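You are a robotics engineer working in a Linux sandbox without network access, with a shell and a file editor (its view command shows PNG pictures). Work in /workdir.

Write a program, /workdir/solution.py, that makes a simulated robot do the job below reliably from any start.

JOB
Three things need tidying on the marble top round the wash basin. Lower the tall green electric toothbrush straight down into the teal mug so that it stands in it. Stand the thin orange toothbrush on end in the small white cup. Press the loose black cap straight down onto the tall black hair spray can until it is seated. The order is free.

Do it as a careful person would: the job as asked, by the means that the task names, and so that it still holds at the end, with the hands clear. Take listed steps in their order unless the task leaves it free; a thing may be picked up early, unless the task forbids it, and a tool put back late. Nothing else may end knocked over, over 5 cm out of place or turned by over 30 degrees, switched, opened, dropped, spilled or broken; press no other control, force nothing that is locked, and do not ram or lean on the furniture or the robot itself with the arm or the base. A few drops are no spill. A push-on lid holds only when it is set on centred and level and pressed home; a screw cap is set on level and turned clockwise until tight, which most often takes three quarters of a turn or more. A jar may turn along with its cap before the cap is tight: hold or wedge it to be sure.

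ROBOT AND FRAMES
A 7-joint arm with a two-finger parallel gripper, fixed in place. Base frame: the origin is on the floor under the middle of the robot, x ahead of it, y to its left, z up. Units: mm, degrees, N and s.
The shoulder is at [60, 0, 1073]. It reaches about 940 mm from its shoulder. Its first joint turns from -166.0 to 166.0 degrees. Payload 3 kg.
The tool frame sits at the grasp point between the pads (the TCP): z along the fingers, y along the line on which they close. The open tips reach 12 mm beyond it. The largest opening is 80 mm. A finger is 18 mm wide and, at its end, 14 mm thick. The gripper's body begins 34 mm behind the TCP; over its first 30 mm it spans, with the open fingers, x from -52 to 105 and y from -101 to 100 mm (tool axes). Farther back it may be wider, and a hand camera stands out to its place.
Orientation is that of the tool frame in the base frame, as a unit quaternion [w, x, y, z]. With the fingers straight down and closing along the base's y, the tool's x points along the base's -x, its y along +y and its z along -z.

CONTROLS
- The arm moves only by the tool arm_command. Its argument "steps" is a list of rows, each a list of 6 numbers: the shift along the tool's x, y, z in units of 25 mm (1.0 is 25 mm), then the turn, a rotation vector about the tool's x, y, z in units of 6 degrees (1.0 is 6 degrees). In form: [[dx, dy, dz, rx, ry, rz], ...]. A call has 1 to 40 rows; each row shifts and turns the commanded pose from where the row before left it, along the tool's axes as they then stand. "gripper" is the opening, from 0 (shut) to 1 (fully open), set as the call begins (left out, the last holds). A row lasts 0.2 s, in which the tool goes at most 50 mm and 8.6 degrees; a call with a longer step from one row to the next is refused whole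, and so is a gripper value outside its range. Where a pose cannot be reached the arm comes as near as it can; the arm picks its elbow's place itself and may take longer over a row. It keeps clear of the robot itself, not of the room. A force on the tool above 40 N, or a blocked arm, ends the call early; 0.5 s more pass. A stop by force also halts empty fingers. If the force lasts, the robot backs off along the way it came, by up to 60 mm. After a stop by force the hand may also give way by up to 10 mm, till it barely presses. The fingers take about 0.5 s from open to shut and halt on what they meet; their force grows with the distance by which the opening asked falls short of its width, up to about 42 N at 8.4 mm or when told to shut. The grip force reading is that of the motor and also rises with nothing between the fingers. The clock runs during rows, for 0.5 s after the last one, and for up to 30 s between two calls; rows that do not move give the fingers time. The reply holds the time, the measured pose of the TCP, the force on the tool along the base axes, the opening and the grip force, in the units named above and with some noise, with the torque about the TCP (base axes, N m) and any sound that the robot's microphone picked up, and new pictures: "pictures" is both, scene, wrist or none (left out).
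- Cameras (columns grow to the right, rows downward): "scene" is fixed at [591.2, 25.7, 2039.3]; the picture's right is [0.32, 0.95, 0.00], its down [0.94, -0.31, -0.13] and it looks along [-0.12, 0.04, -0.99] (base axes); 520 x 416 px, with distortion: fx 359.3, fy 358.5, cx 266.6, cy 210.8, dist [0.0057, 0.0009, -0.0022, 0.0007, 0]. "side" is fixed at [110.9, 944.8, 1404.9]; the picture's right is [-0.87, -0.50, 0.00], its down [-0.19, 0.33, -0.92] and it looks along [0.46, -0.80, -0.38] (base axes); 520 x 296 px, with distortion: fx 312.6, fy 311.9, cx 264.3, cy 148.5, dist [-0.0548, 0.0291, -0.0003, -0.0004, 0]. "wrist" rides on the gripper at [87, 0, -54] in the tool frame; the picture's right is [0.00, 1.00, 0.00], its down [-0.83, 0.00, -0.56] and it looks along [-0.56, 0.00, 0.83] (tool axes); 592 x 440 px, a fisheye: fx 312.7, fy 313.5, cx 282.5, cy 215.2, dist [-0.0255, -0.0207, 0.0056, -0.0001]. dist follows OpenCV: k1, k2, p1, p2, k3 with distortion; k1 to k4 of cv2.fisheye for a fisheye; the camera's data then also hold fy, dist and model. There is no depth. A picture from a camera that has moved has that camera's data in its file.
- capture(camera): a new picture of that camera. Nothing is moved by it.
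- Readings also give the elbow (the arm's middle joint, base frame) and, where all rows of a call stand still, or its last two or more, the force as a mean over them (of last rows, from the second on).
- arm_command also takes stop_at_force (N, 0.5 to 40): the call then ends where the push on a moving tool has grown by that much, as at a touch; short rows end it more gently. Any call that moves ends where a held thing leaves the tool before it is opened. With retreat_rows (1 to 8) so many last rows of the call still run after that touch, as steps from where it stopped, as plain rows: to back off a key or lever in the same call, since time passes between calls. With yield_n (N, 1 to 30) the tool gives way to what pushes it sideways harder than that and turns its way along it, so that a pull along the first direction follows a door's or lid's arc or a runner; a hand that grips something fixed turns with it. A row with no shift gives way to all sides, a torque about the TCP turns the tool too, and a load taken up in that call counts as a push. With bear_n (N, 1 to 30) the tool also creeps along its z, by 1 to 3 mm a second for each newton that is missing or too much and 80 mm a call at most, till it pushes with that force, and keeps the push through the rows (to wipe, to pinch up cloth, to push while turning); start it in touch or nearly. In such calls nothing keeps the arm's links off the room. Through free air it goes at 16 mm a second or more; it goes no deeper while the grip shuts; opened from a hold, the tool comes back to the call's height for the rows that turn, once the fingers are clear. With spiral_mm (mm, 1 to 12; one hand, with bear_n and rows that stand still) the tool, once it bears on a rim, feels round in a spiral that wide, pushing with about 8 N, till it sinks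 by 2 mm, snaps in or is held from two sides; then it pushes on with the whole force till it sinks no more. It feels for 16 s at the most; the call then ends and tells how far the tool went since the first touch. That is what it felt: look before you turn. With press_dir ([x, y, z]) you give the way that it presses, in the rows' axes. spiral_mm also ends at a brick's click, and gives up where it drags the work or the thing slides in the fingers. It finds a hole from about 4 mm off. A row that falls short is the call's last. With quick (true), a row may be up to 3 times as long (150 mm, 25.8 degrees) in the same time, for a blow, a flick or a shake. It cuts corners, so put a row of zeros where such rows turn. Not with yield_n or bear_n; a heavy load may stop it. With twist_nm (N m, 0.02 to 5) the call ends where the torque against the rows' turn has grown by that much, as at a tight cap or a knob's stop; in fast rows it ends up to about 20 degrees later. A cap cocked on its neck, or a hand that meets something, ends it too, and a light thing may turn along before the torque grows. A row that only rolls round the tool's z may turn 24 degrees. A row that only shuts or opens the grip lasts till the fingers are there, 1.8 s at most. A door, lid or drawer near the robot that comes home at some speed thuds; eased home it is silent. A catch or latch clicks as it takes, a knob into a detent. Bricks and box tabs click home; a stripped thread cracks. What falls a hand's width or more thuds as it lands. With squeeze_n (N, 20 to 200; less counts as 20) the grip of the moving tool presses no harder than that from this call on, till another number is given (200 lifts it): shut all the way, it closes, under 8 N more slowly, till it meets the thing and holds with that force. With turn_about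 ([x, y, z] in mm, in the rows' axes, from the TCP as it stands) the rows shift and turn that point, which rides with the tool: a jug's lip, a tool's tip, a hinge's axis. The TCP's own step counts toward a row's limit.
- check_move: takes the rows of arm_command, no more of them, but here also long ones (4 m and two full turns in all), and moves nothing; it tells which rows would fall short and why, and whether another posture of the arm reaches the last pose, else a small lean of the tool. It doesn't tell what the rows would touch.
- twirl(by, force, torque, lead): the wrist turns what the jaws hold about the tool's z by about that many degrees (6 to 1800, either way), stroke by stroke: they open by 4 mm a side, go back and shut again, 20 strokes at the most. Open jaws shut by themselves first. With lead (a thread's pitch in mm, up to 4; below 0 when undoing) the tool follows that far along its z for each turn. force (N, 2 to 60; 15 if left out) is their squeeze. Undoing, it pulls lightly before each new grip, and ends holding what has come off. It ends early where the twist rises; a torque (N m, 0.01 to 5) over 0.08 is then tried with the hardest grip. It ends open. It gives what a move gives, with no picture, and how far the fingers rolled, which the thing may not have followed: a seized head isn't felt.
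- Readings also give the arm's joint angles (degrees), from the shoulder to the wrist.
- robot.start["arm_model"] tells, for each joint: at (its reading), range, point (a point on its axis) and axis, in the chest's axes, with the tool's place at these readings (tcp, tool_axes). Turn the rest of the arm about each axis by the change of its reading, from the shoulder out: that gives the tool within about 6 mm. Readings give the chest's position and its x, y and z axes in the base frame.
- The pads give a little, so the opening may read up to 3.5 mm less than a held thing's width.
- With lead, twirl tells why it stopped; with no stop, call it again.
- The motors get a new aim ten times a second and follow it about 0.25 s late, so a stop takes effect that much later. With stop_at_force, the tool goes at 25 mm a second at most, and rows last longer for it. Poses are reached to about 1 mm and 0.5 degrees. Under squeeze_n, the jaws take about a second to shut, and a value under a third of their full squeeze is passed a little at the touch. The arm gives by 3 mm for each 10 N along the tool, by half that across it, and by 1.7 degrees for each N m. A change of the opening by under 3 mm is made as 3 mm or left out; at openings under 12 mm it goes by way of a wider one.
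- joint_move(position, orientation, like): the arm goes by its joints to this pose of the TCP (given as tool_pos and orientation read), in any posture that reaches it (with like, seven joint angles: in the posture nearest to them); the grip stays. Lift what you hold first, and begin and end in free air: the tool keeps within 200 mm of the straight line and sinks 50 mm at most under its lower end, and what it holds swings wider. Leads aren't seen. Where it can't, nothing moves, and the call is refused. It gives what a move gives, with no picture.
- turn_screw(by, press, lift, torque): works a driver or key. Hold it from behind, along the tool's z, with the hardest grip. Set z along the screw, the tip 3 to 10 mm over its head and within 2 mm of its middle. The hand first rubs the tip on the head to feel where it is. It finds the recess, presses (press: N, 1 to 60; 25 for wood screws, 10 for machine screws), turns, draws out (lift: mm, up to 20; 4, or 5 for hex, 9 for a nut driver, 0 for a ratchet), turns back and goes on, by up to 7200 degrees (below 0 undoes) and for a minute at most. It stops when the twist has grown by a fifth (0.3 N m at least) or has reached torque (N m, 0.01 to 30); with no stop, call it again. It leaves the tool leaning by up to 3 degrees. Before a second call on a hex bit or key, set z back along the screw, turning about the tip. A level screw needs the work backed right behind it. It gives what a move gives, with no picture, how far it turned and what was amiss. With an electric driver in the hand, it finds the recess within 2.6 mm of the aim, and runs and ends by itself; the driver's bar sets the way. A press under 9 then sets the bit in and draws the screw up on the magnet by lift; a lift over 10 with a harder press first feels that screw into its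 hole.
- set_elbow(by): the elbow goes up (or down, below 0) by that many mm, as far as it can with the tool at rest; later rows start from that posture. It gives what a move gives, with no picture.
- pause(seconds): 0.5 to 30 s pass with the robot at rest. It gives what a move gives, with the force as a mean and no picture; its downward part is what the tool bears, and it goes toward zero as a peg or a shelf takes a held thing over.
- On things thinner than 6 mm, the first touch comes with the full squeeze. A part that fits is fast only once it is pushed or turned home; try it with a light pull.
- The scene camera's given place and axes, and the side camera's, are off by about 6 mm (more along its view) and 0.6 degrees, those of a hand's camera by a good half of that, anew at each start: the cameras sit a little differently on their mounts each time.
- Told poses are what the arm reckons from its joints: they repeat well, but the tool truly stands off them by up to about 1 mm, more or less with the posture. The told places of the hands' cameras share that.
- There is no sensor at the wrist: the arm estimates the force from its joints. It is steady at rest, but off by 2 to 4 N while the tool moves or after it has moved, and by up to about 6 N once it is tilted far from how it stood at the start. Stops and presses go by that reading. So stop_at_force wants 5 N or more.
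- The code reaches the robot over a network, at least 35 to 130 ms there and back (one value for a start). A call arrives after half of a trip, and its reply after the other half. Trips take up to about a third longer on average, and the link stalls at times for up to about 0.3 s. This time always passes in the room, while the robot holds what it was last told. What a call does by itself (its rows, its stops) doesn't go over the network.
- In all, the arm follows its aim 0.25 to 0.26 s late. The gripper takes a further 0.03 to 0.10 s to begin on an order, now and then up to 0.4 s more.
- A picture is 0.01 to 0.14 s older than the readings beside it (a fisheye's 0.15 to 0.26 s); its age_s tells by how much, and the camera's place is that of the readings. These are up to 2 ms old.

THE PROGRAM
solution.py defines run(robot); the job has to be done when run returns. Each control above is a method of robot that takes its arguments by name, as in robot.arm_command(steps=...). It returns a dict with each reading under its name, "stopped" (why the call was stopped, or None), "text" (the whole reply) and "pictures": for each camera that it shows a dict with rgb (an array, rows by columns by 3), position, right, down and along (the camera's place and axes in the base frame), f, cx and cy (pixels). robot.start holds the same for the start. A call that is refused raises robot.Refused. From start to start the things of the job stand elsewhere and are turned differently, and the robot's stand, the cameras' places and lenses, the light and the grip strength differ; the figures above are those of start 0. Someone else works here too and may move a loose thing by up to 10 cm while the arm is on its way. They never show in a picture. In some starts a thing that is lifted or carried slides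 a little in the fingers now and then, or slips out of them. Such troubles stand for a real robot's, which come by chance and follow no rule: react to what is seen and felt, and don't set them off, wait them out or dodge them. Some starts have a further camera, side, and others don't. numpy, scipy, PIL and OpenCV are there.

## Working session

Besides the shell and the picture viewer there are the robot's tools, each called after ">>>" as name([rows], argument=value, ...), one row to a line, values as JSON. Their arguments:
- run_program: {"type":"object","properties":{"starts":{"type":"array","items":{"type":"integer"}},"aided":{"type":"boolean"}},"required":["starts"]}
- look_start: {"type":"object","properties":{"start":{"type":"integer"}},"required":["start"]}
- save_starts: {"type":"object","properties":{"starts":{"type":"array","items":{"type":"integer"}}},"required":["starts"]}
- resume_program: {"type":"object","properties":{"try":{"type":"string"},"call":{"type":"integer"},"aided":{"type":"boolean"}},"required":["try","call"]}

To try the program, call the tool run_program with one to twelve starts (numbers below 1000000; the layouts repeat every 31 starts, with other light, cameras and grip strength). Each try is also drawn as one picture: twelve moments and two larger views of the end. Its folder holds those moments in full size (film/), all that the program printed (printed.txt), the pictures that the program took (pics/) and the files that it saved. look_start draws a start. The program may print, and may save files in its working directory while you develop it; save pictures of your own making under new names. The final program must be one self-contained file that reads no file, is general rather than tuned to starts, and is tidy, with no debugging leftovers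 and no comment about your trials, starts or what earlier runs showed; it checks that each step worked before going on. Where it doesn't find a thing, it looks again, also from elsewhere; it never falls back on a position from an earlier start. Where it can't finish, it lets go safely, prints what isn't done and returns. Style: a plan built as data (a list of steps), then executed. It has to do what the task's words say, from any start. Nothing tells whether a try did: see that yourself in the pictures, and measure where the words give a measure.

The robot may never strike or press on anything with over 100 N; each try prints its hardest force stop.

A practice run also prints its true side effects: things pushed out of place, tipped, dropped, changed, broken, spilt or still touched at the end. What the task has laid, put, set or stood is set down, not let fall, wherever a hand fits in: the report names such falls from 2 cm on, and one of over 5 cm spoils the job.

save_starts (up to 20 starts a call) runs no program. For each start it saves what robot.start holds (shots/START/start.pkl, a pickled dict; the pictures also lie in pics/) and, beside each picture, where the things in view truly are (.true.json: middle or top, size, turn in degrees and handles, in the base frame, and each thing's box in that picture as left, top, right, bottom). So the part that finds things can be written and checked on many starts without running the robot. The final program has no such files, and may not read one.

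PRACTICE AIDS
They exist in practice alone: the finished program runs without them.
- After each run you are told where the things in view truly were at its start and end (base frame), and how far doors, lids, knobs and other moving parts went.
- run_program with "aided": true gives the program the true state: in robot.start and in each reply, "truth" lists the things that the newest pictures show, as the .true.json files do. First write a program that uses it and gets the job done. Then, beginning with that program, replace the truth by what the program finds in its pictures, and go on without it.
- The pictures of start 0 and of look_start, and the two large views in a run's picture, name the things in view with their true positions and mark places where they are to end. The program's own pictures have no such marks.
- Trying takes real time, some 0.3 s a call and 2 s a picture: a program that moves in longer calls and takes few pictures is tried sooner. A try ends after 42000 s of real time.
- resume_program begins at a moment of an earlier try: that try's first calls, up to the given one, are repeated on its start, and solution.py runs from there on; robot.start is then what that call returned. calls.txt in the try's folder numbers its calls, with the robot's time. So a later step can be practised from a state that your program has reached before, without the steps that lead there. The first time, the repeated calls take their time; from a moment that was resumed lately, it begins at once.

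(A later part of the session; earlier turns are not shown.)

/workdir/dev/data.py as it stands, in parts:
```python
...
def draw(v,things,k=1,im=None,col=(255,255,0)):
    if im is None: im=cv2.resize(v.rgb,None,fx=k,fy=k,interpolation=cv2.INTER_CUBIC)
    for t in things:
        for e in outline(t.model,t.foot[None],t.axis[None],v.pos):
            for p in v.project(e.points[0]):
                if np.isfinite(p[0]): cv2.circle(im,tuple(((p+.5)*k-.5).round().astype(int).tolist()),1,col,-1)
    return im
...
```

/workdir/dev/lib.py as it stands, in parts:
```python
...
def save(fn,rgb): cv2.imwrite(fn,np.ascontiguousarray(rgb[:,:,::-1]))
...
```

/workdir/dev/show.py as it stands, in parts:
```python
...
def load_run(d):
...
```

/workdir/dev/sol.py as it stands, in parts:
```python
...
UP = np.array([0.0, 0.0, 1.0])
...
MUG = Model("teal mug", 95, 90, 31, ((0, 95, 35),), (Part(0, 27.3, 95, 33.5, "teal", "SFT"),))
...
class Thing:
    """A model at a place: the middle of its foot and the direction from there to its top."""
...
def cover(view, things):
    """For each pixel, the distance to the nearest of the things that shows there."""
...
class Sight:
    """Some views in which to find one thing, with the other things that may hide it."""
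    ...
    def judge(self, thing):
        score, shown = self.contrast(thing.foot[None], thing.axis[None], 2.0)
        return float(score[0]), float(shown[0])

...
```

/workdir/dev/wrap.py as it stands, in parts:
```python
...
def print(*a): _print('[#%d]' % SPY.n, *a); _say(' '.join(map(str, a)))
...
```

```bash
cd /workdir && cat dev/wrap.py dev/show.py dev/data.py; ls runs; ls runs/011_start0; grep -v "search all" runs/011_start0/trace.txt | head -220
```

```text
import pickle as _pickle, time as _time
class _Spy:
    def __init__(s, robot):
        s._r, s.start, s.Refused, s.log = robot, robot.start, robot.Refused, []
        s._note('start', {}, robot.start); s.n = 0
    def _note(s, name, kw, o):
        s.log.append((name, kw, o))
    def __getattr__(s, name):
        def call(**kw):
            s.n += 1
            try: o = getattr(s._r, name)(**kw)
            except s.Refused as e:
                print('   #%d REFUSED %s %s' % (s.n, name, e)); raise
            s._note(name, dict(kw, n=s.n), o)
            if o.get('stopped') or o.get('heard'): _say('#%d %s stop=%s heard=%s F=%s at %s w=%s' % (s.n, name, str(o.get('stopped'))[:110], o.get('heard'), o.get('ft_force'), o.get('tool_pos'), o.get('grip_width')))
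            return o
        return call
_TRACE = []
def _say(t): _TRACE.append(t)
_print = print
def print(*a): _print('[#%d]' % SPY.n, *a); _say(' '.join(map(str, a)))
_TN = {ELECTRIC: 'electric toothbrush', BRUSH: 'toothbrush', MUG: 'tooth mug', CUP: 'rinsing cup', CAN: 'hair spray can', CAP: 'hair spray can cap'}
def _err(t):
    if t is None: return 'None'
    c = t.at(t.model.height / 2); s = '%s c=%s tilt=%.0f b=%.0f' % (t.model.name.split()[-1], np.round(c, 1), t.tilt, bearing(t.axis))
    for n, k, o in SPY.log[::-1]:
        if o.get('pictures'):
            for x in o.get('truth') or []:
                if x['name'] == _TN.get(t.model):
                    p = np.array(x.get('centre', x.get('top')), float); d = c - p
                    if 'centre' not in x: d[2] = 0
                    s += ' ERR=%s truetilt=%s' % (np.round(d, 1), x.get('tilt'))
            break
    return s
def _hook(cls, name, after):
    f = getattr(cls, name)
    def g(self, *a, **k):
        r = f(self, *a, **k); after(self, r, *a); return r
    setattr(cls, name, g)
_hook(Tracker, 'best_place', lambda s, r, m, v, *a: _say('#%d  search %s score %.2f %s' % (SPY.n, 'near' if a else 'all', r[1], _err(r[0]))))
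_hook(Tracker, 'follow', lambda s, r, m, v, c: (c or not r) and _say('#%d follow %s %s %s' % (SPY.n, r, _err(s.things.get(m)), np.round(s.sight(m, [v]).judge(s.things[m]), 2) if m in s.things else m.name)))
_hook(Tracker, 'in_hand', lambda s, r, h, v: _say('#%d in hand %.2f s=%.1f slant=%.1f off=%.1f w=%.1f %s' % (SPY.n, r[1], -r[0].foot @ r[0].axis, angle_between(-r[0].axis, UP), np.cross(r[0].foot, r[0].axis)[1], SPY.log[-1][2]['grip_width'], _err(r[0].carried_by(v.tool)))))
_hook(Planner, 'transfer', lambda s, r, t, *a: _say('#%d transfer %s %s' % (SPY.n, t.model.name, r and 'cost %.1f w%d' % (r.cost, r.opening))))
_hook(Planner, 'drag', lambda s, r, t, *a: _say('#%d drag %s' % (SPY.n, r and r[1])))
_f = View.__init__
def _vi(s, *a):
    _f(s, *a); s.n = SPY.n
View.__init__ = _vi
_STATE = []
_hook(Tidier, 'picture', lambda s, r: _STATE.append((SPY.n, {m.name: (t.foot, t.axis) for m, t in s.tracker.things.items()}, s.held and (s.held.model.name, s.held.foot, s.held.axis), s.arm.eye.mount_error.copy(), s.arm.eye.white.copy(), (*s.tracker.vanity.origin[:2], s.tracker.vanity.yaw))))
_run = globals().get('run')
def run(robot):
    spy = _Spy(robot); t = _time.process_time(); globals()['SPY'] = spy
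    try: _run(spy)
    finally:
        _print('cpu %.0f s' % (_time.process_time() - t))
        for n, k, o in spy.log:
            for p in (o.get('pictures') or {}).values():
                p['rgb'] = cv2.imencode('.png', np.asarray(p['rgb'])[:, :, ::-1])[1].tobytes()
        _pickle.dump(spy.log, open('log.pkl', 'wb')); _pickle.dump(_STATE, open('state.pkl', 'wb')); open('trace.txt', 'w').write('\n'.join(_TRACE) + '\n')
import sys,pickle; sys.path.insert(0,'/workdir/dev')
from data import *
BYNAME={m.name:m for m in NEEDED+BYSTANDERS}
def load_run(d):
    log=loadlog('/workdir/runs/'+d);S={s[0]:s for s in pickle.load(open(f'/workdir/runs/{d}/state.pkl','rb'))}
    eye=Eye();last=S[max(S)];eye.mount_error,eye.white=last[3],last[4]
    V={v.n:v for v in views_of(log,eye)}
    for n,v in V.items():
        v.things={};v.hold=None
        if n in S:
            v.things={BYNAME[k]:Thing(BYNAME[k],*x) for k,x in S[n][1].items()}
            if S[n][2]: v.hold=Thing(BYNAME[S[n][2][0]],*S[n][2][1:]);v.load=v.hold.carried_by(v.tool)
    return log,V,Vanity(*last[5])
if __name__=='__main__':
    log,V,van=load_run(sys.argv[1])
    if len(sys.argv)<3: print(list(V));sys.exit()
    ns=[n for a in sys.argv[2].split(',') for n in V if int(a.split('-')[0])<=n<=int(a.split('-')[-1])];ims=[]
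    for n in ns[:12]:
        v=V[n];im=draw(v,[t for m,t in v.things.items() if m in NEEDED])
        if v.load: draw(v,[v.load],im=im,col=(255,0,255))
        cv2.putText(im,str(n),(5,25),0,.8,(255,60,60),2);ims.append(im)
    im=grid(ims,min(len(ims),3 if len(ims)<10 else 4));k=min(1,1500/im.shape[1]);save('/workdir/tmp/a.png',cv2.resize(im,None,fx=k,fy=k,interpolation=cv2.INTER_AREA));print(ns)
import sys; sys.path.insert(0,'/workdir/dev')
from lib import loadlog,log_truth,save,truth
import sol; from sol import *
np.set_printoptions(precision=2,suppress=True,linewidth=200)
SURVEYS=(1,2,7,8,9,12,14,16,19,20,23,27)
def pose_of(o): return Pose(np.array(o['tool_pos'],float),Rotation.from_quat(o['orientation'],scalar_first=True).as_matrix())
def views_of(log,eye):
    out=[]
    for n,k,o in log[1:]:
        if 'wrist' in (o.get('pictures') or {}) and 'tool_pos' in o:
            v=View(eye,o['pictures']['wrist'],pose_of(o),o['grip_width']);v.rgb=o['pictures']['wrist']['rgb'];v.n=k.get('n');v.reply=o;out.append(v)
    return out
def true_vanity(T,dx=-160):
    yaw=round((T['rinsing cup']['yaw']%360)-180);tap=np.array(T['basin tap lever']['centre'])
    return Vanity(*(tap+turn([0,0,yaw])@[dx,10,0])[:2],yaw)
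def grid(ims,n):
    ims=list(ims)
    while len(ims)%n: ims.append(np.zeros_like(ims[0]))
    return np.vstack([np.hstack(ims[i:i+n]) for i in range(0,len(ims),n)])
NAMES={'electric toothbrush':ELECTRIC,'toothbrush':BRUSH,'tooth mug':MUG,'rinsing cup':CUP,'hair spray can':CAN,'hair spray can cap':CAP,'shower gel bottle':GEL}
def true_things(T):
    out={}
    for n,m in NAMES.items():
        if n not in T: continue
        t=T[n];c=np.array(t.get('top',t.get('centre')),float)
        if m is BRUSH: a=heading(float(t['yaw']));out[m]=Thing(m,np.array([*c[:2],885])-90*a,a)
        else: out[m]=Thing(m,np.array([*c[:2],880]),UP)
    for n,m in (('shampoo flip cap',SHAMPOO),('soap dispenser pump',SOAP)):
        if n in T: out[m]=Thing(m,np.array([*T[n]['centre'][:2],880.]),UP)
    return out
def draw(v,things,k=1,im=None,col=(255,255,0)):
    if im is None: im=cv2.resize(v.rgb,None,fx=k,fy=k,interpolation=cv2.INTER_CUBIC)
    for t in things:
        for e in outline(t.model,t.foot[None],t.axis[None],v.pos):
            for p in v.project(e.points[0]):
                if np.isfinite(p[0]): cv2.circle(im,tuple(((p+.5)*k-.5).round().astype(int).tolist()),1,col,-1)
    return im
import lib
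def layout(s):
    T=truth(s);import glob,pickle
    for f in sorted(glob.glob('/workdir/runs/*_start*/log.pkl')):
        if int(f.split('start')[1].split('/')[0])%31==s and 'basin tap lever' not in T and int(f.split('runs/')[1][:3])>=7:
            for n,k,o in pickle.load(open(f,'rb'))[:12]: T.update({t['name']:t for t in o.get('truth',[])})
    th=true_things(T)
    cupT=T['rinsing cup'];yaw=round((cupT['yaw']%360)-180);R=turn([0,0,yaw])
    if 'basin tap lever' not in T: return None
    van=true_vanity(T);c=th[CUP].foot
    for m,d in ((MUG,(100,-5)),(CAP,(0,-730)),(GEL,(44,-830)),(SHAMPOO,(148,-802)),(SOAP,(179,-597)),(ROSE,(185,-668))):
        if m not in th or m is SOAP: th[m]=Thing(m,c+R@[*d,0],UP)
    return van,th
003_start0
004_start30
005_start17
006_start17
007_start1
007_start12
007_start14
007_start16
007_start19
007_start2
007_start20
007_start23
007_start27
007_start7
007_start8
007_start9
008_start23
009_start23
010_start8
011_start0
calls.txt
film
film.png
log.pkl
pics
printed.txt
solution.py
state.pkl
trace.txt
#17 transfer electric toothbrush cost 1.5 w64
#23  search near score 0.72 toothbrush c=[457.5 576.5 989. ] tilt=0 b=0 ERR=[-0.5 -0.5  0. ] truetilt=0
#23 follow True toothbrush c=[457.4 576.7 989. ] tilt=0 b=0 ERR=[-0.6 -0.3  0. ] truetilt=0 [0.73 1.  ]
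#25  search near score 0.66 toothbrush c=[457.9 576.7 989. ] tilt=0 b=0 ERR=[-0.1 -0.3  0. ] truetilt=0
#25 follow True toothbrush c=[457.6 576.7 989. ] tilt=0 b=0 ERR=[-0.4 -0.3  0. ] truetilt=0 [0.67 1.  ]
#27  search near score 0.55 toothbrush c=[458.3 576.7 989. ] tilt=0 b=0 ERR=[ 0.3 -0.3  0. ] truetilt=0
#27 follow True toothbrush c=[457.9 576.8 989. ] tilt=0 b=0 ERR=[-0.1 -0.2  0. ] truetilt=0 [0.57 1.  ]
#30 in hand 0.86 s=139.4 slant=65.1 off=4.9 w=25.6 toothbrush c=[ 455.   584.4 1045.1] tilt=7 b=-76 ERR=[ -2.    8.4 -13.9] truetilt=1
#33 in hand 0.84 s=122.1 slant=65.5 off=4.5 w=25.6 toothbrush c=[ 643.9  420.7 1126.1] tilt=1 b=18 ERR=[2.9 5.7 2.1] truetilt=7
#33  search near score 0.03 mug c=[660.  422.3 927.5] tilt=0 b=0 ERR=[-20.  -59.7  -0.5] truetilt=0
#33 follow True mug c=[679.6 481.2 927.5] tilt=0 b=0 ERR=[-0.4 -0.8 -0.5] truetilt=0 [0. 0.]
#35 in hand 0.89 s=122.9 slant=65.3 off=4.4 w=25.6 toothbrush c=[ 678.5  481.1 1107.7] tilt=0 b=67 ERR=[2.5 6.1 1.7] truetilt=7
#35  search near score 0.25 mug c=[615.5 469.5 927.5] tilt=0 b=0 ERR=[-64.5 -12.5  -0.5] truetilt=0
#35 follow False None teal mug
stand the electric toothbrush in the mug: the teal mug is no longer where it was
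#40 in hand 0.65 s=123.8 slant=65.4 off=3.1 w=25.6 toothbrush c=[ 535.6  358.1 1171.4] tilt=65 b=-161 ERR=[-2.4 -0.9 -3.6] truetilt=72
#46 in hand 0.78 s=123.9 slant=65.0 off=4.6 w=25.6 toothbrush c=[ 483.6  293.4 1154.3] tilt=20 b=52 ERR=[ 3.6  5.4 -1.7] truetilt=27
#49 in hand 0.77 s=143.5 slant=65.2 off=1.9 w=25.6 toothbrush c=[ 497.5  -59.8 1137.1] tilt=20 b=-43 ERR=[ -2.5   1.2 -18.9] truetilt=27
#53 in hand 0.68 s=150.4 slant=66.5 off=2.9 w=25.6 toothbrush c=[ 560.8 -154.7 1160.6] tilt=66 b=166 ERR=[ 20.8  -4.7 -14.4] truetilt=72
#55 in hand 0.84 s=131.1 slant=65.2 off=2.9 w=25.6 toothbrush c=[ 405.5  104.5 1171.1] tilt=75 b=-180 ERR=[ 4.5  0.5 -5.9] truetilt=82
#58 in hand 0.78 s=130.6 slant=65.2 off=2.7 w=25.6 toothbrush c=[ 611.1  494.4 1109.3] tilt=0 b=49 ERR=[ 4.1 -0.6 -5.7] truetilt=7
#58  search near score 0.00 mug c=[587.7 542.2 927.5] tilt=0 b=0 ERR=[-92.3  60.2  -0.5] truetilt=0
#58 follow True mug c=[679.9 481.4 927.5] tilt=0 b=0 ERR=[-0.1 -0.6 -0.5] truetilt=0 [0. 0.]
#60 in hand 0.74 s=108.1 slant=65.8 off=3.2 w=25.6 toothbrush c=[ 680.4  481.6 1131. ] tilt=1 b=-37 ERR=[ 5.4 -0.4 16. ] truetilt=7
#60  search near score 0.49 mug c=[641.7 532.5 927.5] tilt=0 b=0 ERR=[-38.3  50.5  -0.5] truetilt=0
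#60 follow True mug c=[679.4 481.1 927.5] tilt=0 b=0 ERR=[-0.6 -0.9 -0.5] truetilt=0 [0.06 0.82]
stand the electric toothbrush in the mug: the electric toothbrush has shifted in the fingers
#64 in hand 0.65 s=102.9 slant=65.4 off=3.0 w=25.6 toothbrush c=[ 613.5  505.1 1114.2] tilt=1 b=-150 ERR=[ 4.5 -1.9 21.2] truetilt=6
#64  search near score 0.07 mug c=[611.7 536.2 927.5] tilt=0 b=0 ERR=[-68.3  54.2  -0.5] truetilt=0
#64 follow True mug c=[679.4 481.1 927.5] tilt=0 b=0 ERR=[-0.6 -0.9 -0.5] truetilt=0 [0. 0.]
#66 in hand 0.72 s=107.8 slant=66.3 off=3.1 w=25.6 toothbrush c=[ 679.2  480.6 1104. ] tilt=1 b=-3 ERR=[ 4.2 -1.4 17. ] truetilt=6
#66  search near score 1.00 mug c=[644.2 530.  927.5] tilt=0 b=0 ERR=[-35.8  48.   -0.5] truetilt=0
#66 follow False mug c=[644.2 530.  927.5] tilt=0 b=0 ERR=[-35.8  48.   -0.5] truetilt=0 [1.   0.75]
stand the electric toothbrush in the mug: the teal mug is no longer where it was
#70 in hand 0.82 s=130.8 slant=65.6 off=2.6 w=25.6 toothbrush c=[ 574.7  542.1 1086.3] tilt=1 b=137 ERR=[ 3.7 -0.9 -5.7] truetilt=6
#70  search near score 0.02 mug c=[581.7 554.1 927.5] tilt=0 b=0 ERR=[-98.3  72.1  -0.5] truetilt=0
#70 follow True mug c=[644.2 530.  927.5] tilt=0 b=0 ERR=[-35.8  48.   -0.5] truetilt=0 [0. 0.]
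stand the electric toothbrush in the mug: the electric toothbrush has shifted in the fingers
#74 in hand 0.80 s=134.8 slant=65.4 off=2.4 w=25.6 toothbrush c=[ 574.3  530.4 1104.8] tilt=1 b=-133 ERR=[  4.3   0.4 -10.2] truetilt=6
#74  search near score 0.01 mug c=[581.7 530.1 927.5] tilt=0 b=0 ERR=[-98.3  48.1  -0.5] truetilt=0
#74 follow True mug c=[644.2 530.  927.5] tilt=0 b=0 ERR=[-35.8  48.   -0.5] truetilt=0 [0. 0.]
#76 in hand 0.87 s=123.3 slant=65.2 off=2.9 w=25.6 toothbrush c=[ 645.1  530.1 1120. ] tilt=0 b=125 ERR=[5.1 0.1 1. ] truetilt=6
#76  search near score 0.10 mug c=[706.9 468.5 927.5] tilt=0 b=0 ERR=[ 26.9 -13.5  -0.5] truetilt=0
#76 follow False None teal mug
stand the electric toothbrush in the mug: the teal mug is no longer where it was
#82 in hand 0.66 s=124.0 slant=65.2 off=2.7 w=25.6 toothbrush c=[ 535.9  358.7 1171.1] tilt=65 b=-160 ERR=[-3.1 -0.3 -3.9] truetilt=72
#88 in hand 0.80 s=124.4 slant=65.0 off=4.0 w=25.6 toothbrush c=[ 483.7  292.7 1154.2] tilt=20 b=53 ERR=[ 3.7  4.7 -1.8] truetilt=27
#91 in hand 0.75 s=120.4 slant=65.2 off=1.9 w=25.6 toothbrush c=[ 502.9  -64.7 1158.5] tilt=20 b=-43 ERR=[ 2.9 -3.7  2.5] truetilt=27
#95 in hand 0.70 s=151.8 slant=66.2 off=2.9 w=25.6 toothbrush c=[ 562.4 -155.4 1159.8] tilt=66 b=166 ERR=[ 22.4  -5.4 -15.2] truetilt=72
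#97 in hand 0.87 s=139.4 slant=65.2 off=2.7 w=25.6 toothbrush c=[ 413.   104.1 1169.2] tilt=75 b=-180 ERR=[13.   0.1 -7.8] truetilt=81
#100 in hand 0.83 s=139.1 slant=65.7 off=3.2 w=25.6 toothbrush c=[ 611.2  493.5 1108.9] tilt=1 b=-39 ERR=[  4.2  -0.5 -14.1] truetilt=6
#100  search near score 0.05 mug c=[605.9 470.2 927.5] tilt=0 b=0 ERR=[-74.1 -11.8  -0.5] truetilt=0
#100 follow True mug c=[680.  481.3 927.5] tilt=0 b=0 ERR=[-0.  -0.7 -0.5] truetilt=0 [0. 0.]
#102 in hand 0.72 s=138.4 slant=65.4 off=3.4 w=25.6 toothbrush c=[ 679.4  481.2 1110. ] tilt=1 b=110 ERR=[  4.4  -0.8 -14. ] truetilt=6
#102  search near score 0.60 mug c=[638.1 528.6 927.5] tilt=0 b=0 ERR=[-41.9  46.6  -0.5] truetilt=0
#102 follow False mug c=[638.1 528.6 927.5] tilt=0 b=0 ERR=[-41.9  46.6  -0.5] truetilt=0 [0.6  0.75]
stand the electric toothbrush in the mug: the teal mug is no longer where it was
#107 in hand 0.83 s=132.2 slant=65.4 off=2.7 w=25.6 toothbrush c=[ 567.2  529.1 1114.7] tilt=0 b=-16 ERR=[ 4.2  0.1 -7.3] truetilt=6
#107  search near score 0.04 mug c=[563.7 548.1 927.5] tilt=0 b=0 ERR=[-116.3   66.1   -0.5] truetilt=0
#107 follow True mug c=[638.1 528.6 927.5] tilt=0 b=0 ERR=[-41.9  46.6  -0.5] truetilt=0 [0. 0.]
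#109 in hand 0.84 s=113.2 slant=65.5 off=2.9 w=25.6 toothbrush c=[ 638.8  528.6 1127.6] tilt=0 b=-118 ERR=[ 4.8  0.6 11.6] truetilt=6
#109  search near score 0.10 mug c=[710.4 441.4 927.5] tilt=0 b=0 ERR=[ 30.4 -40.6  -0.5] truetilt=0
#109 follow False None teal mug
stand the electric toothbrush in the mug: the teal mug is no longer where it was
#115 in hand 0.76 s=137.6 slant=65.3 off=2.5 w=25.6 toothbrush c=[ 547.6  362.9 1165.4] tilt=65 b=-160 ERR=[ 8.6  2.9 -9.6] truetilt=72
#121 in hand 0.41 s=137.9 slant=64.8 off=3.1 w=25.6 toothbrush c=[ 479.5  288.8 1141.5] tilt=20 b=50 ERR=[ -0.5   0.8 -14.5] truetilt=26
#124 in hand 0.61 s=137.6 slant=65.2 off=3.1 w=25.6 toothbrush c=[ 499.8  -60.9 1141.8] tilt=20 b=-44 ERR=[ -0.2   0.1 -13.2] truetilt=26
#128 in hand 0.72 s=130.0 slant=65.6 off=2.6 w=25.6 toothbrush c=[ 543.  -150.5 1168.8] tilt=65 b=166 ERR=[ 3.  -0.5 -6.2] truetilt=71
#130 in hand 0.88 s=130.0 slant=65.4 off=2.7 w=25.6 toothbrush c=[ 404.5  104.  1171.8] tilt=76 b=180 ERR=[ 3.5 -0.  -5.2] truetilt=81
#133 in hand 0.79 s=130.1 slant=65.6 off=2.9 w=25.6 toothbrush c=[ 611.5  493.7 1109. ] tilt=0 b=94 ERR=[ 4.5 -0.3 -5. ] truetilt=6
#133  search near score 0.03 mug c=[605.8 518.2 927.5] tilt=0 b=0 ERR=[-74.2  36.2  -0.5] truetilt=0
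#133 follow True mug c=[680.  481.4 927.5] tilt=0 b=0 ERR=[-0.  -0.6 -0.5] truetilt=0 [0. 0.]
#135 in hand 0.84 s=134.3 slant=65.4 off=2.7 w=25.6 toothbrush c=[ 679.6  480.4 1104. ] tilt=0 b=107 ERR=[ 4.6 -0.6 -9. ] truetilt=6
#135  search near score 0.33 mug c=[632.9 521.  927.5] tilt=0 b=0 ERR=[-47.1  39.   -0.5] truetilt=0
#135 follow True mug c=[679.2 480.8 927.5] tilt=0 b=0 ERR=[-0.8 -1.2 -0.5] truetilt=0 [0.04 0.82]
#137 in hand 0.79 s=134.4 slant=65.4 off=2.6 w=25.6 toothbrush c=[ 679.4  479.7 1108.2] tilt=0 b=-15 ERR=[ 4.4 -0.3 -9.8] truetilt=6
#137  search near score 0.60 mug c=[636.7 526.3 927.5] tilt=0 b=0 ERR=[-43.3  44.3  -0.5] truetilt=0
#137 follow False mug c=[636.7 526.3 927.5] tilt=0 b=0 ERR=[-43.3  44.3  -0.5] truetilt=0 [0.6  0.75]
stand the electric toothbrush in the mug: the teal mug is no longer where it was
#143 transfer orange toothbrush cost 3.0 w32
#149  search near score 0.95 toothbrush c=[441.8 569.8 989. ] tilt=0 b=0 ERR=[-3.2  1.8  0. ] truetilt=0
#149 follow False toothbrush c=[441.8 569.8 989. ] tilt=0 b=0 ERR=[-3.2  1.8  0. ] truetilt=0 [0.95 0.6 ]
#149 follow True toothbrush c=[468. 420. 885.] tilt=90 b=-8 ERR=[-2. -0. -4.] truetilt=0 [0.96 1.  ]
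stand the orange toothbrush in the cup: the electric toothbrush is no longer where it was
#150 transfer orange toothbrush cost 2.5 w32
#153 follow True toothbrush c=[467.9 419.9 885. ] tilt=90 b=-8 ERR=[-2.1 -0.1 -4. ] truetilt=0 [0.96 1.  ]
#155 follow True toothbrush c=[467.9 419.9 885. ] tilt=90 b=-8 ERR=[-2.1 -0.1 -4. ] truetilt=0 [0.96 1.  ]
#157  search near score 0.75 toothbrush c=[465.5 420.6 885. ] tilt=90 b=-8 ERR=[-4.5  0.6 -4. ] truetilt=0
#157 follow True toothbrush c=[467.7 420.  885. ] tilt=90 b=-8 ERR=[-2.3  0.  -4. ] truetilt=0 [0.71 1.  ]
#160 in hand 0.79 s=102.9 slant=79.1 off=10.3 w=12.0 toothbrush c=[459.3 421.8 954.7] tilt=89 b=-9 ERR=[-9.7  1.8 -4.3] truetilt=0
#165 in hand 0.82 s=104.0 slant=92.0 off=0.4 w=12.0 toothbrush c=[ 565.2  405.1 1064.5] tilt=13 b=80 ERR=[ -2.8  -8.9 -10.5] truetilt=89
#165  search near score 0.23 cup c=[643.3 456.5 915. ] tilt=0 b=0 ERR=[ 63.3 -30.5   0. ] truetilt=None ERR=[ 63.3 -30.5   0. ] truetilt=0
#165 follow True cup c=[579.3 486.5 915. ] tilt=0 b=0 ERR=[-0.7 -0.5  0. ] truetilt=None ERR=[-0.7 -0.5  0. ] truetilt=0 [0. 0.]
stand the orange toothbrush in the cup: the orange toothbrush has shifted in the fingers
#169 in hand 0.82 s=104.1 slant=92.2 off=-2.4 w=12.0 toothbrush c=[ 567.6  414.4 1065.5] tilt=0 b=98 ERR=[ -2.4  -8.6 -12.5] truetilt=102
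#169  search near score 0.21 cup c=[675.7 474.2 915. ] tilt=0 b=0 ERR=[ 95.7 -12.8   0. ] truetilt=None ERR=[ 95.7 -12.8   0. ] truetilt=0
#169 follow True cup c=[579.3 486.5 915. ] tilt=0 b=0 ERR=[-0.7 -0.5  0. ] truetilt=None ERR=[-0.7 -0.5  0. ] truetilt=0 [0. 0.]
#171 in hand 0.87 s=95.8 slant=95.5 off=-8.6 w=12.0 toothbrush c=[ 578.   480.2 1073.5] tilt=3 b=87 ERR=[ -3.  -14.8  -3.5] truetilt=102
#171  search near score 0.47 cup c=[697.1 499.6 915. ] tilt=0 b=0 ERR=[117.1  12.6   0. ] truetilt=None ERR=[117.1  12.6   0. ] truetilt=0
#171 follow True cup c=[579.3 486.5 915. ] tilt=0 b=0 ERR=[-0.7 -0.5  0. ] truetilt=None ERR=[-0.7 -0.5  0. ] truetilt=0 [0. 0.]
#173 in hand 0.76 s=90.3 slant=91.8 off=-7.6 w=12.0 toothbrush c=[ 579.   487.5 1069.5] tilt=4 b=-100 ERR=[ -3.  -13.5   0.5] truetilt=106
#173  search near score 0.43 cup c=[698.2 500.2 915. ] tilt=0 b=0 ERR=[118.2  13.2   0. ] truetilt=None ERR=[118.2  13.2   0. ] truetilt=0
#173 follow True cup c=[579.3 486.5 915. ] tilt=0 b=0 ERR=[-0.7 -0.5  0. ] truetilt=None ERR=[-0.7 -0.5  0. ] truetilt=0 [0. 0.]
#175 in hand 0.79 s=93.5 slant=90.8 off=-6.3 w=12.0 toothbrush c=[ 579.   488.4 1044.3] tilt=1 b=-97 ERR=[ -3.  -12.6  -1.7] truetilt=102
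#175  search near score 0.28 cup c=[701.2 500.1 915. ] tilt=0 b=0 ERR=[121.2  13.1   0. ] truetilt=None ERR=[121.2  13.1   0. ] truetilt=0
#175 follow True cup c=[579.3 486.5 915. ] tilt=0 b=0 ERR=[-0.7 -0.5  0. ] truetilt=None ERR=[-0.7 -0.5  0. ] truetilt=0 [0. 0.]
#177 in hand 0.89 s=96.7 slant=100.0 off=-13.5 w=12.0 toothbrush c=[ 577.4  479.3 1008.5] tilt=9 b=81 ERR=[ -3.6 -20.7  -2.5] truetilt=101
#177  search near score 0.17 cup c=[714.  493.9 915. ] tilt=0 b=0 ERR=[136.   11.9   0. ] truetilt=None ERR=[136.   11.9   0. ] truetilt=0
#177 follow True cup c=[579.3 486.5 915. ] tilt=0 b=0 ERR=[1.3 4.5 0. ] truetilt=None ERR=[1.3 4.5 0. ] truetilt=0 [0. 0.]
#179 arm_command stop=stopped in row 5: the force on the tool changed by as much as was asked; the commanded pose now lies on the ro heard=None F=[0.7, -0.9, -2.1] at [580.0, 493.0, 984.6] w=12.0
#181 arm_command stop=None heard=thud F=[1.2, 0.3, -2.2] at [569.0, 423.6, 984.0] w=32.0
stand the orange toothbrush in the cup: the white cup is nowhere to be seen
stand the orange toothbrush in the cup: the white cup is nowhere to be seen
stand the orange toothbrush in the cup: the white cup is nowhere to be seen
stand the orange toothbrush in the cup: the white cup is nowhere to be seen
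stand the orange toothbrush in the cup: the white cup is nowhere to be seen
#455 transfer black cap cost 1.3 w78
#462 follow True cap c=[ 580.  -243.4  900. ] tilt=0 b=0 ERR=[-0.  -0.4  0. ] truetilt=0 [0.91 1.  ]
#464  search near score 0.66 cap c=[ 581.1 -242.8  900. ] tilt=0 b=0 ERR=[1.1 0.2 0. ] truetilt=0
#464 follow True cap c=[ 580.3 -243.2  900. ] tilt=0 b=0 ERR=[ 0.3 -0.2  0. ] truetilt=0 [0.69 1.  ]
#466  search near score 0.65 cap c=[ 581.7 -243.1  900. ] tilt=0 b=0 ERR=[ 1.7 -0.1  0. ] truetilt=0
#466 follow True cap c=[ 580.8 -243.   900. ] tilt=0 b=0 ERR=[ 0.8 -0.   0. ] truetilt=0 [0.66 1.  ]
#469 in hand 0.90 s=15.7 slant=14.4 off=5.2 w=40.6 cap c=[ 573.5 -239.7  974.6] tilt=36 b=156 ERR=[-5.5  2.3  4.6] truetilt=0
#473 arm_command stop=stopped in row 24: the force on the tool changed by as much as was asked; the commanded pose now lies on the r heard=None F=[0.3, -0.2, -3.3] at [582.3, -238.5, 912.0] w=40.6
press the cap onto the spray can: the black cap cannot be set in its place the way it is held
skipping a view: no free way for the arm
skipping a view: no free way for the arm
skipping a view: no free way for the arm
skipping a view: no free way for the arm
```

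```bash
cd /workdir && python3 dev/show.py 011_start0 149-177,466-469
```

```text
[149, 153, 155, 157, 160, 165, 167, 169, 171, 173, 175, 177, 466, 469]
```

View /workdir/tmp/a.png

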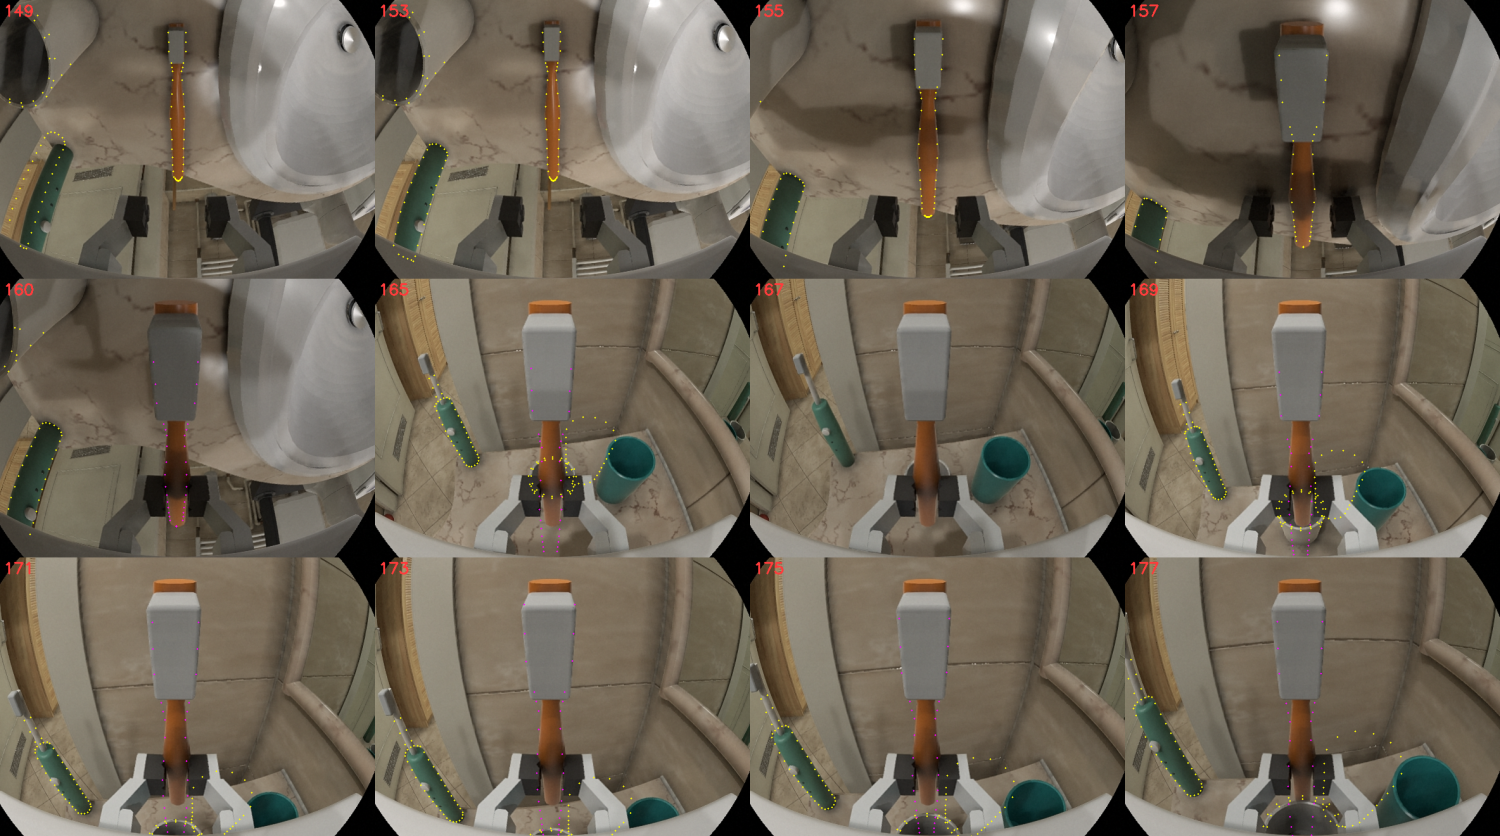

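```bash
cd /workdir && python3 dev/show.py 011_start0 27-35,137,466-469; ls runs/004_start30/pics; cat runs/011_start0/printed.txt | head -40
```

```text
[27, 30, 33, 35, 137, 466, 469]
000_scene.json
000_scene.png
000_side.json
000_side.png
000_wrist.json
000_wrist.png
003_wrist.json
003_wrist.png
004_scene.json
004_scene.png
007_wrist.json
007_wrist.png
011_wrist.json
011_wrist.png
015_wrist.json
015_wrist.png
018_wrist.json
018_wrist.png
022_wrist.json
022_wrist.png
025_wrist.json
025_wrist.png
029_wrist.json
029_wrist.png
032_wrist.json
032_wrist.png
036_wrist.json
036_wrist.png
037_scene.json
037_scene.png
040_wrist.json
040_wrist.png
041_scene.json
041_scene.png
044_wrist.json
044_wrist.png
045_scene.json
045_scene.png
049_wrist.json
049_wrist.png
052_wrist.json
052_wrist.png
057_wrist.json
057_wrist.png
058_scene.json
058_scene.png
064_wrist.json
064_wrist.png
068_wrist.json
068_wrist.png
071_wrist.json
071_wrist.png
075_wrist.json
075_wrist.png
078_wrist.json
078_wrist.png
079_scene.json
079_scene.png
084_wrist.json
084_wrist.png
085_scene.json
085_scene.png
086_side.json
086_side.png
089_wrist.json
089_wrist.png
090_scene.json
090_scene.png
093_wrist.json
093_wrist.png
094_scene.json
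094_scene.png
097_wrist.json
097_wrist.png
098_scene.json
098_scene.png
101_wrist.json
101_wrist.png
102_scene.json
102_scene.png
103_side.json
103_side.png
109_wrist.json
109_wrist.png
113_wrist.json
113_wrist.png
116_wrist.json
116_wrist.png
120_wrist.json
120_wrist.png
123_wrist.json
123_wrist.png
126_wrist.json
126_wrist.png
127_side.json
127_side.png
131_wrist.json
131_wrist.png
132_side.json
132_side.png
135_wrist.json
135_wrist.png
136_side.json
136_side.png
141_wrist.json
141_wrist.png
142_scene.json
142_scene.png
143_side.json
143_side.png
146_wrist.json
146_wrist.png
150_wrist.json
150_wrist.png
[#36] stand the electric toothbrush in the mug: the teal mug is no longer where it was
[#61] stand the electric toothbrush in the mug: the electric toothbrush has shifted in the fingers
[#67] stand the electric toothbrush in the mug: the teal mug is no longer where it was
[#71] stand the electric toothbrush in the mug: the electric toothbrush has shifted in the fingers
[#77] stand the electric toothbrush in the mug: the teal mug is no longer where it was
[#103] stand the electric toothbrush in the mug: the teal mug is no longer where it was
[#110] stand the electric toothbrush in the mug: the teal mug is no longer where it was
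[#138] stand the electric toothbrush in the mug: the teal mug is no longer where it was
[#150] stand the orange toothbrush in the cup: the electric toothbrush is no longer where it was
[#166] stand the orange toothbrush in the cup: the orange toothbrush has shifted in the fingers
[#255] stand the orange toothbrush in the cup: the white cup is nowhere to be seen
[#295] stand the orange toothbrush in the cup: the white cup is nowhere to be seen
[#335] stand the orange toothbrush in the cup: the white cup is nowhere to be seen
[#375] stand the orange toothbrush in the cup: the white cup is nowhere to be seen
[#415] stand the orange toothbrush in the cup: the white cup is nowhere to be seen
[#475] press the cap onto the spray can: the black cap cannot be set in its place the way it is held
[#475] skipping a view: no free way for the arm
[#475] skipping a view: no free way for the arm
[#475] skipping a view: no free way for the arm
[#475] skipping a view: no free way for the arm
cpu 173 s
Traceback (most recent call last):
  File "solution.py", line 1475, in run
    try: _run(spy)
         ~~~~^^^^^
  File "solution.py", line 1417, in run
    step(tidier, *arguments)
    ~~~~^^^^^^^^^^^^^^^^^^^^
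  File "solution.py", line 1399, in perform
    self.attempt(job)
    ~~~~~~~~~~~~^^^^^
  File "solution.py", line 1383, in attempt
    self.survey_again()
    ~~~~~~~~~~~~~~~~~^^
  File "solution.py", line 1204, in survey_again
    self.locate(NEEDED, self.look_from(LEFT_LOOKOUTS + RIGHT_LOOKOUTS))
```

View /workdir/tmp/a.png

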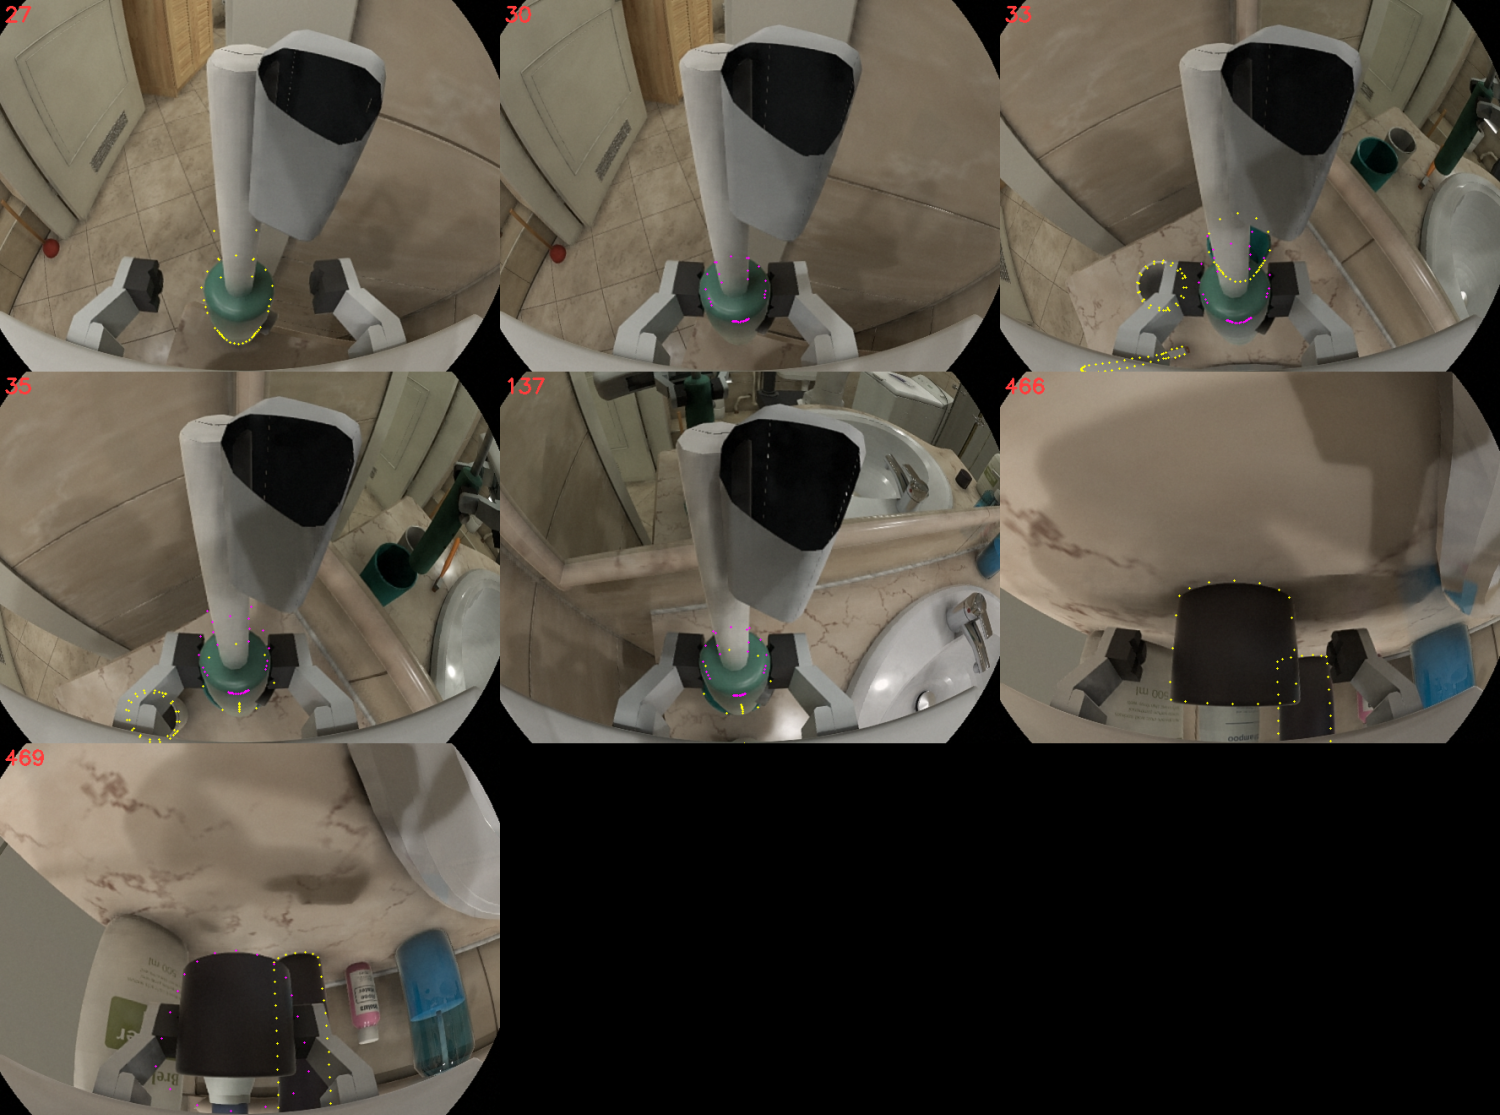

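```bash
cd /workdir && cat > tmp/c1.py <<'E'
import sys; sys.path.insert(0,'/workdir/dev')
from show import *
log,V,van=load_run('011_start0')
ims=[]
for n in (66,137,469):
    v=V[n]; c=cover(v,[]); im=v.rgb.copy()
    im[c<5000]=(im[c<5000]*0.6+np.array([100,0,100])*0.8).astype(np.uint8)
    im[v.hidden]=(im[v.hidden]*0.6+np.array([0,0,120])*0.8).astype(np.uint8)
    ms=[Thing(MUG,np.array([680,482,880.]),UP)]
    draw(v,ms,im=im); m2=Thing(MUG,np.array([644.2,530,880.]),UP); draw(v,[m2],im=im,col=(0,255,0))
    print(n,Sight([v],MUG,[]).judge(ms[0]),Sight([v],MUG,[]).judge(m2), np.unique(c))
    ims.append(im)
save('/workdir/tmp/a.png',np.hstack(ims))
E
python3 tmp/c1.py
```

```text
66 (0.08121549046557883, 0.8214285714285714) (0.9999999091738746, 0.75) [    9.52    23.45    70.07 10000.  ]
137 (0.03901215739872144, 0.8214285714285714) (0.4625078837076823, 0.75) [   20.04    96.78 10000.  ]
469 (0.0, 0.0) (0.0, 0.0) [   64.62 10000.  ]
```

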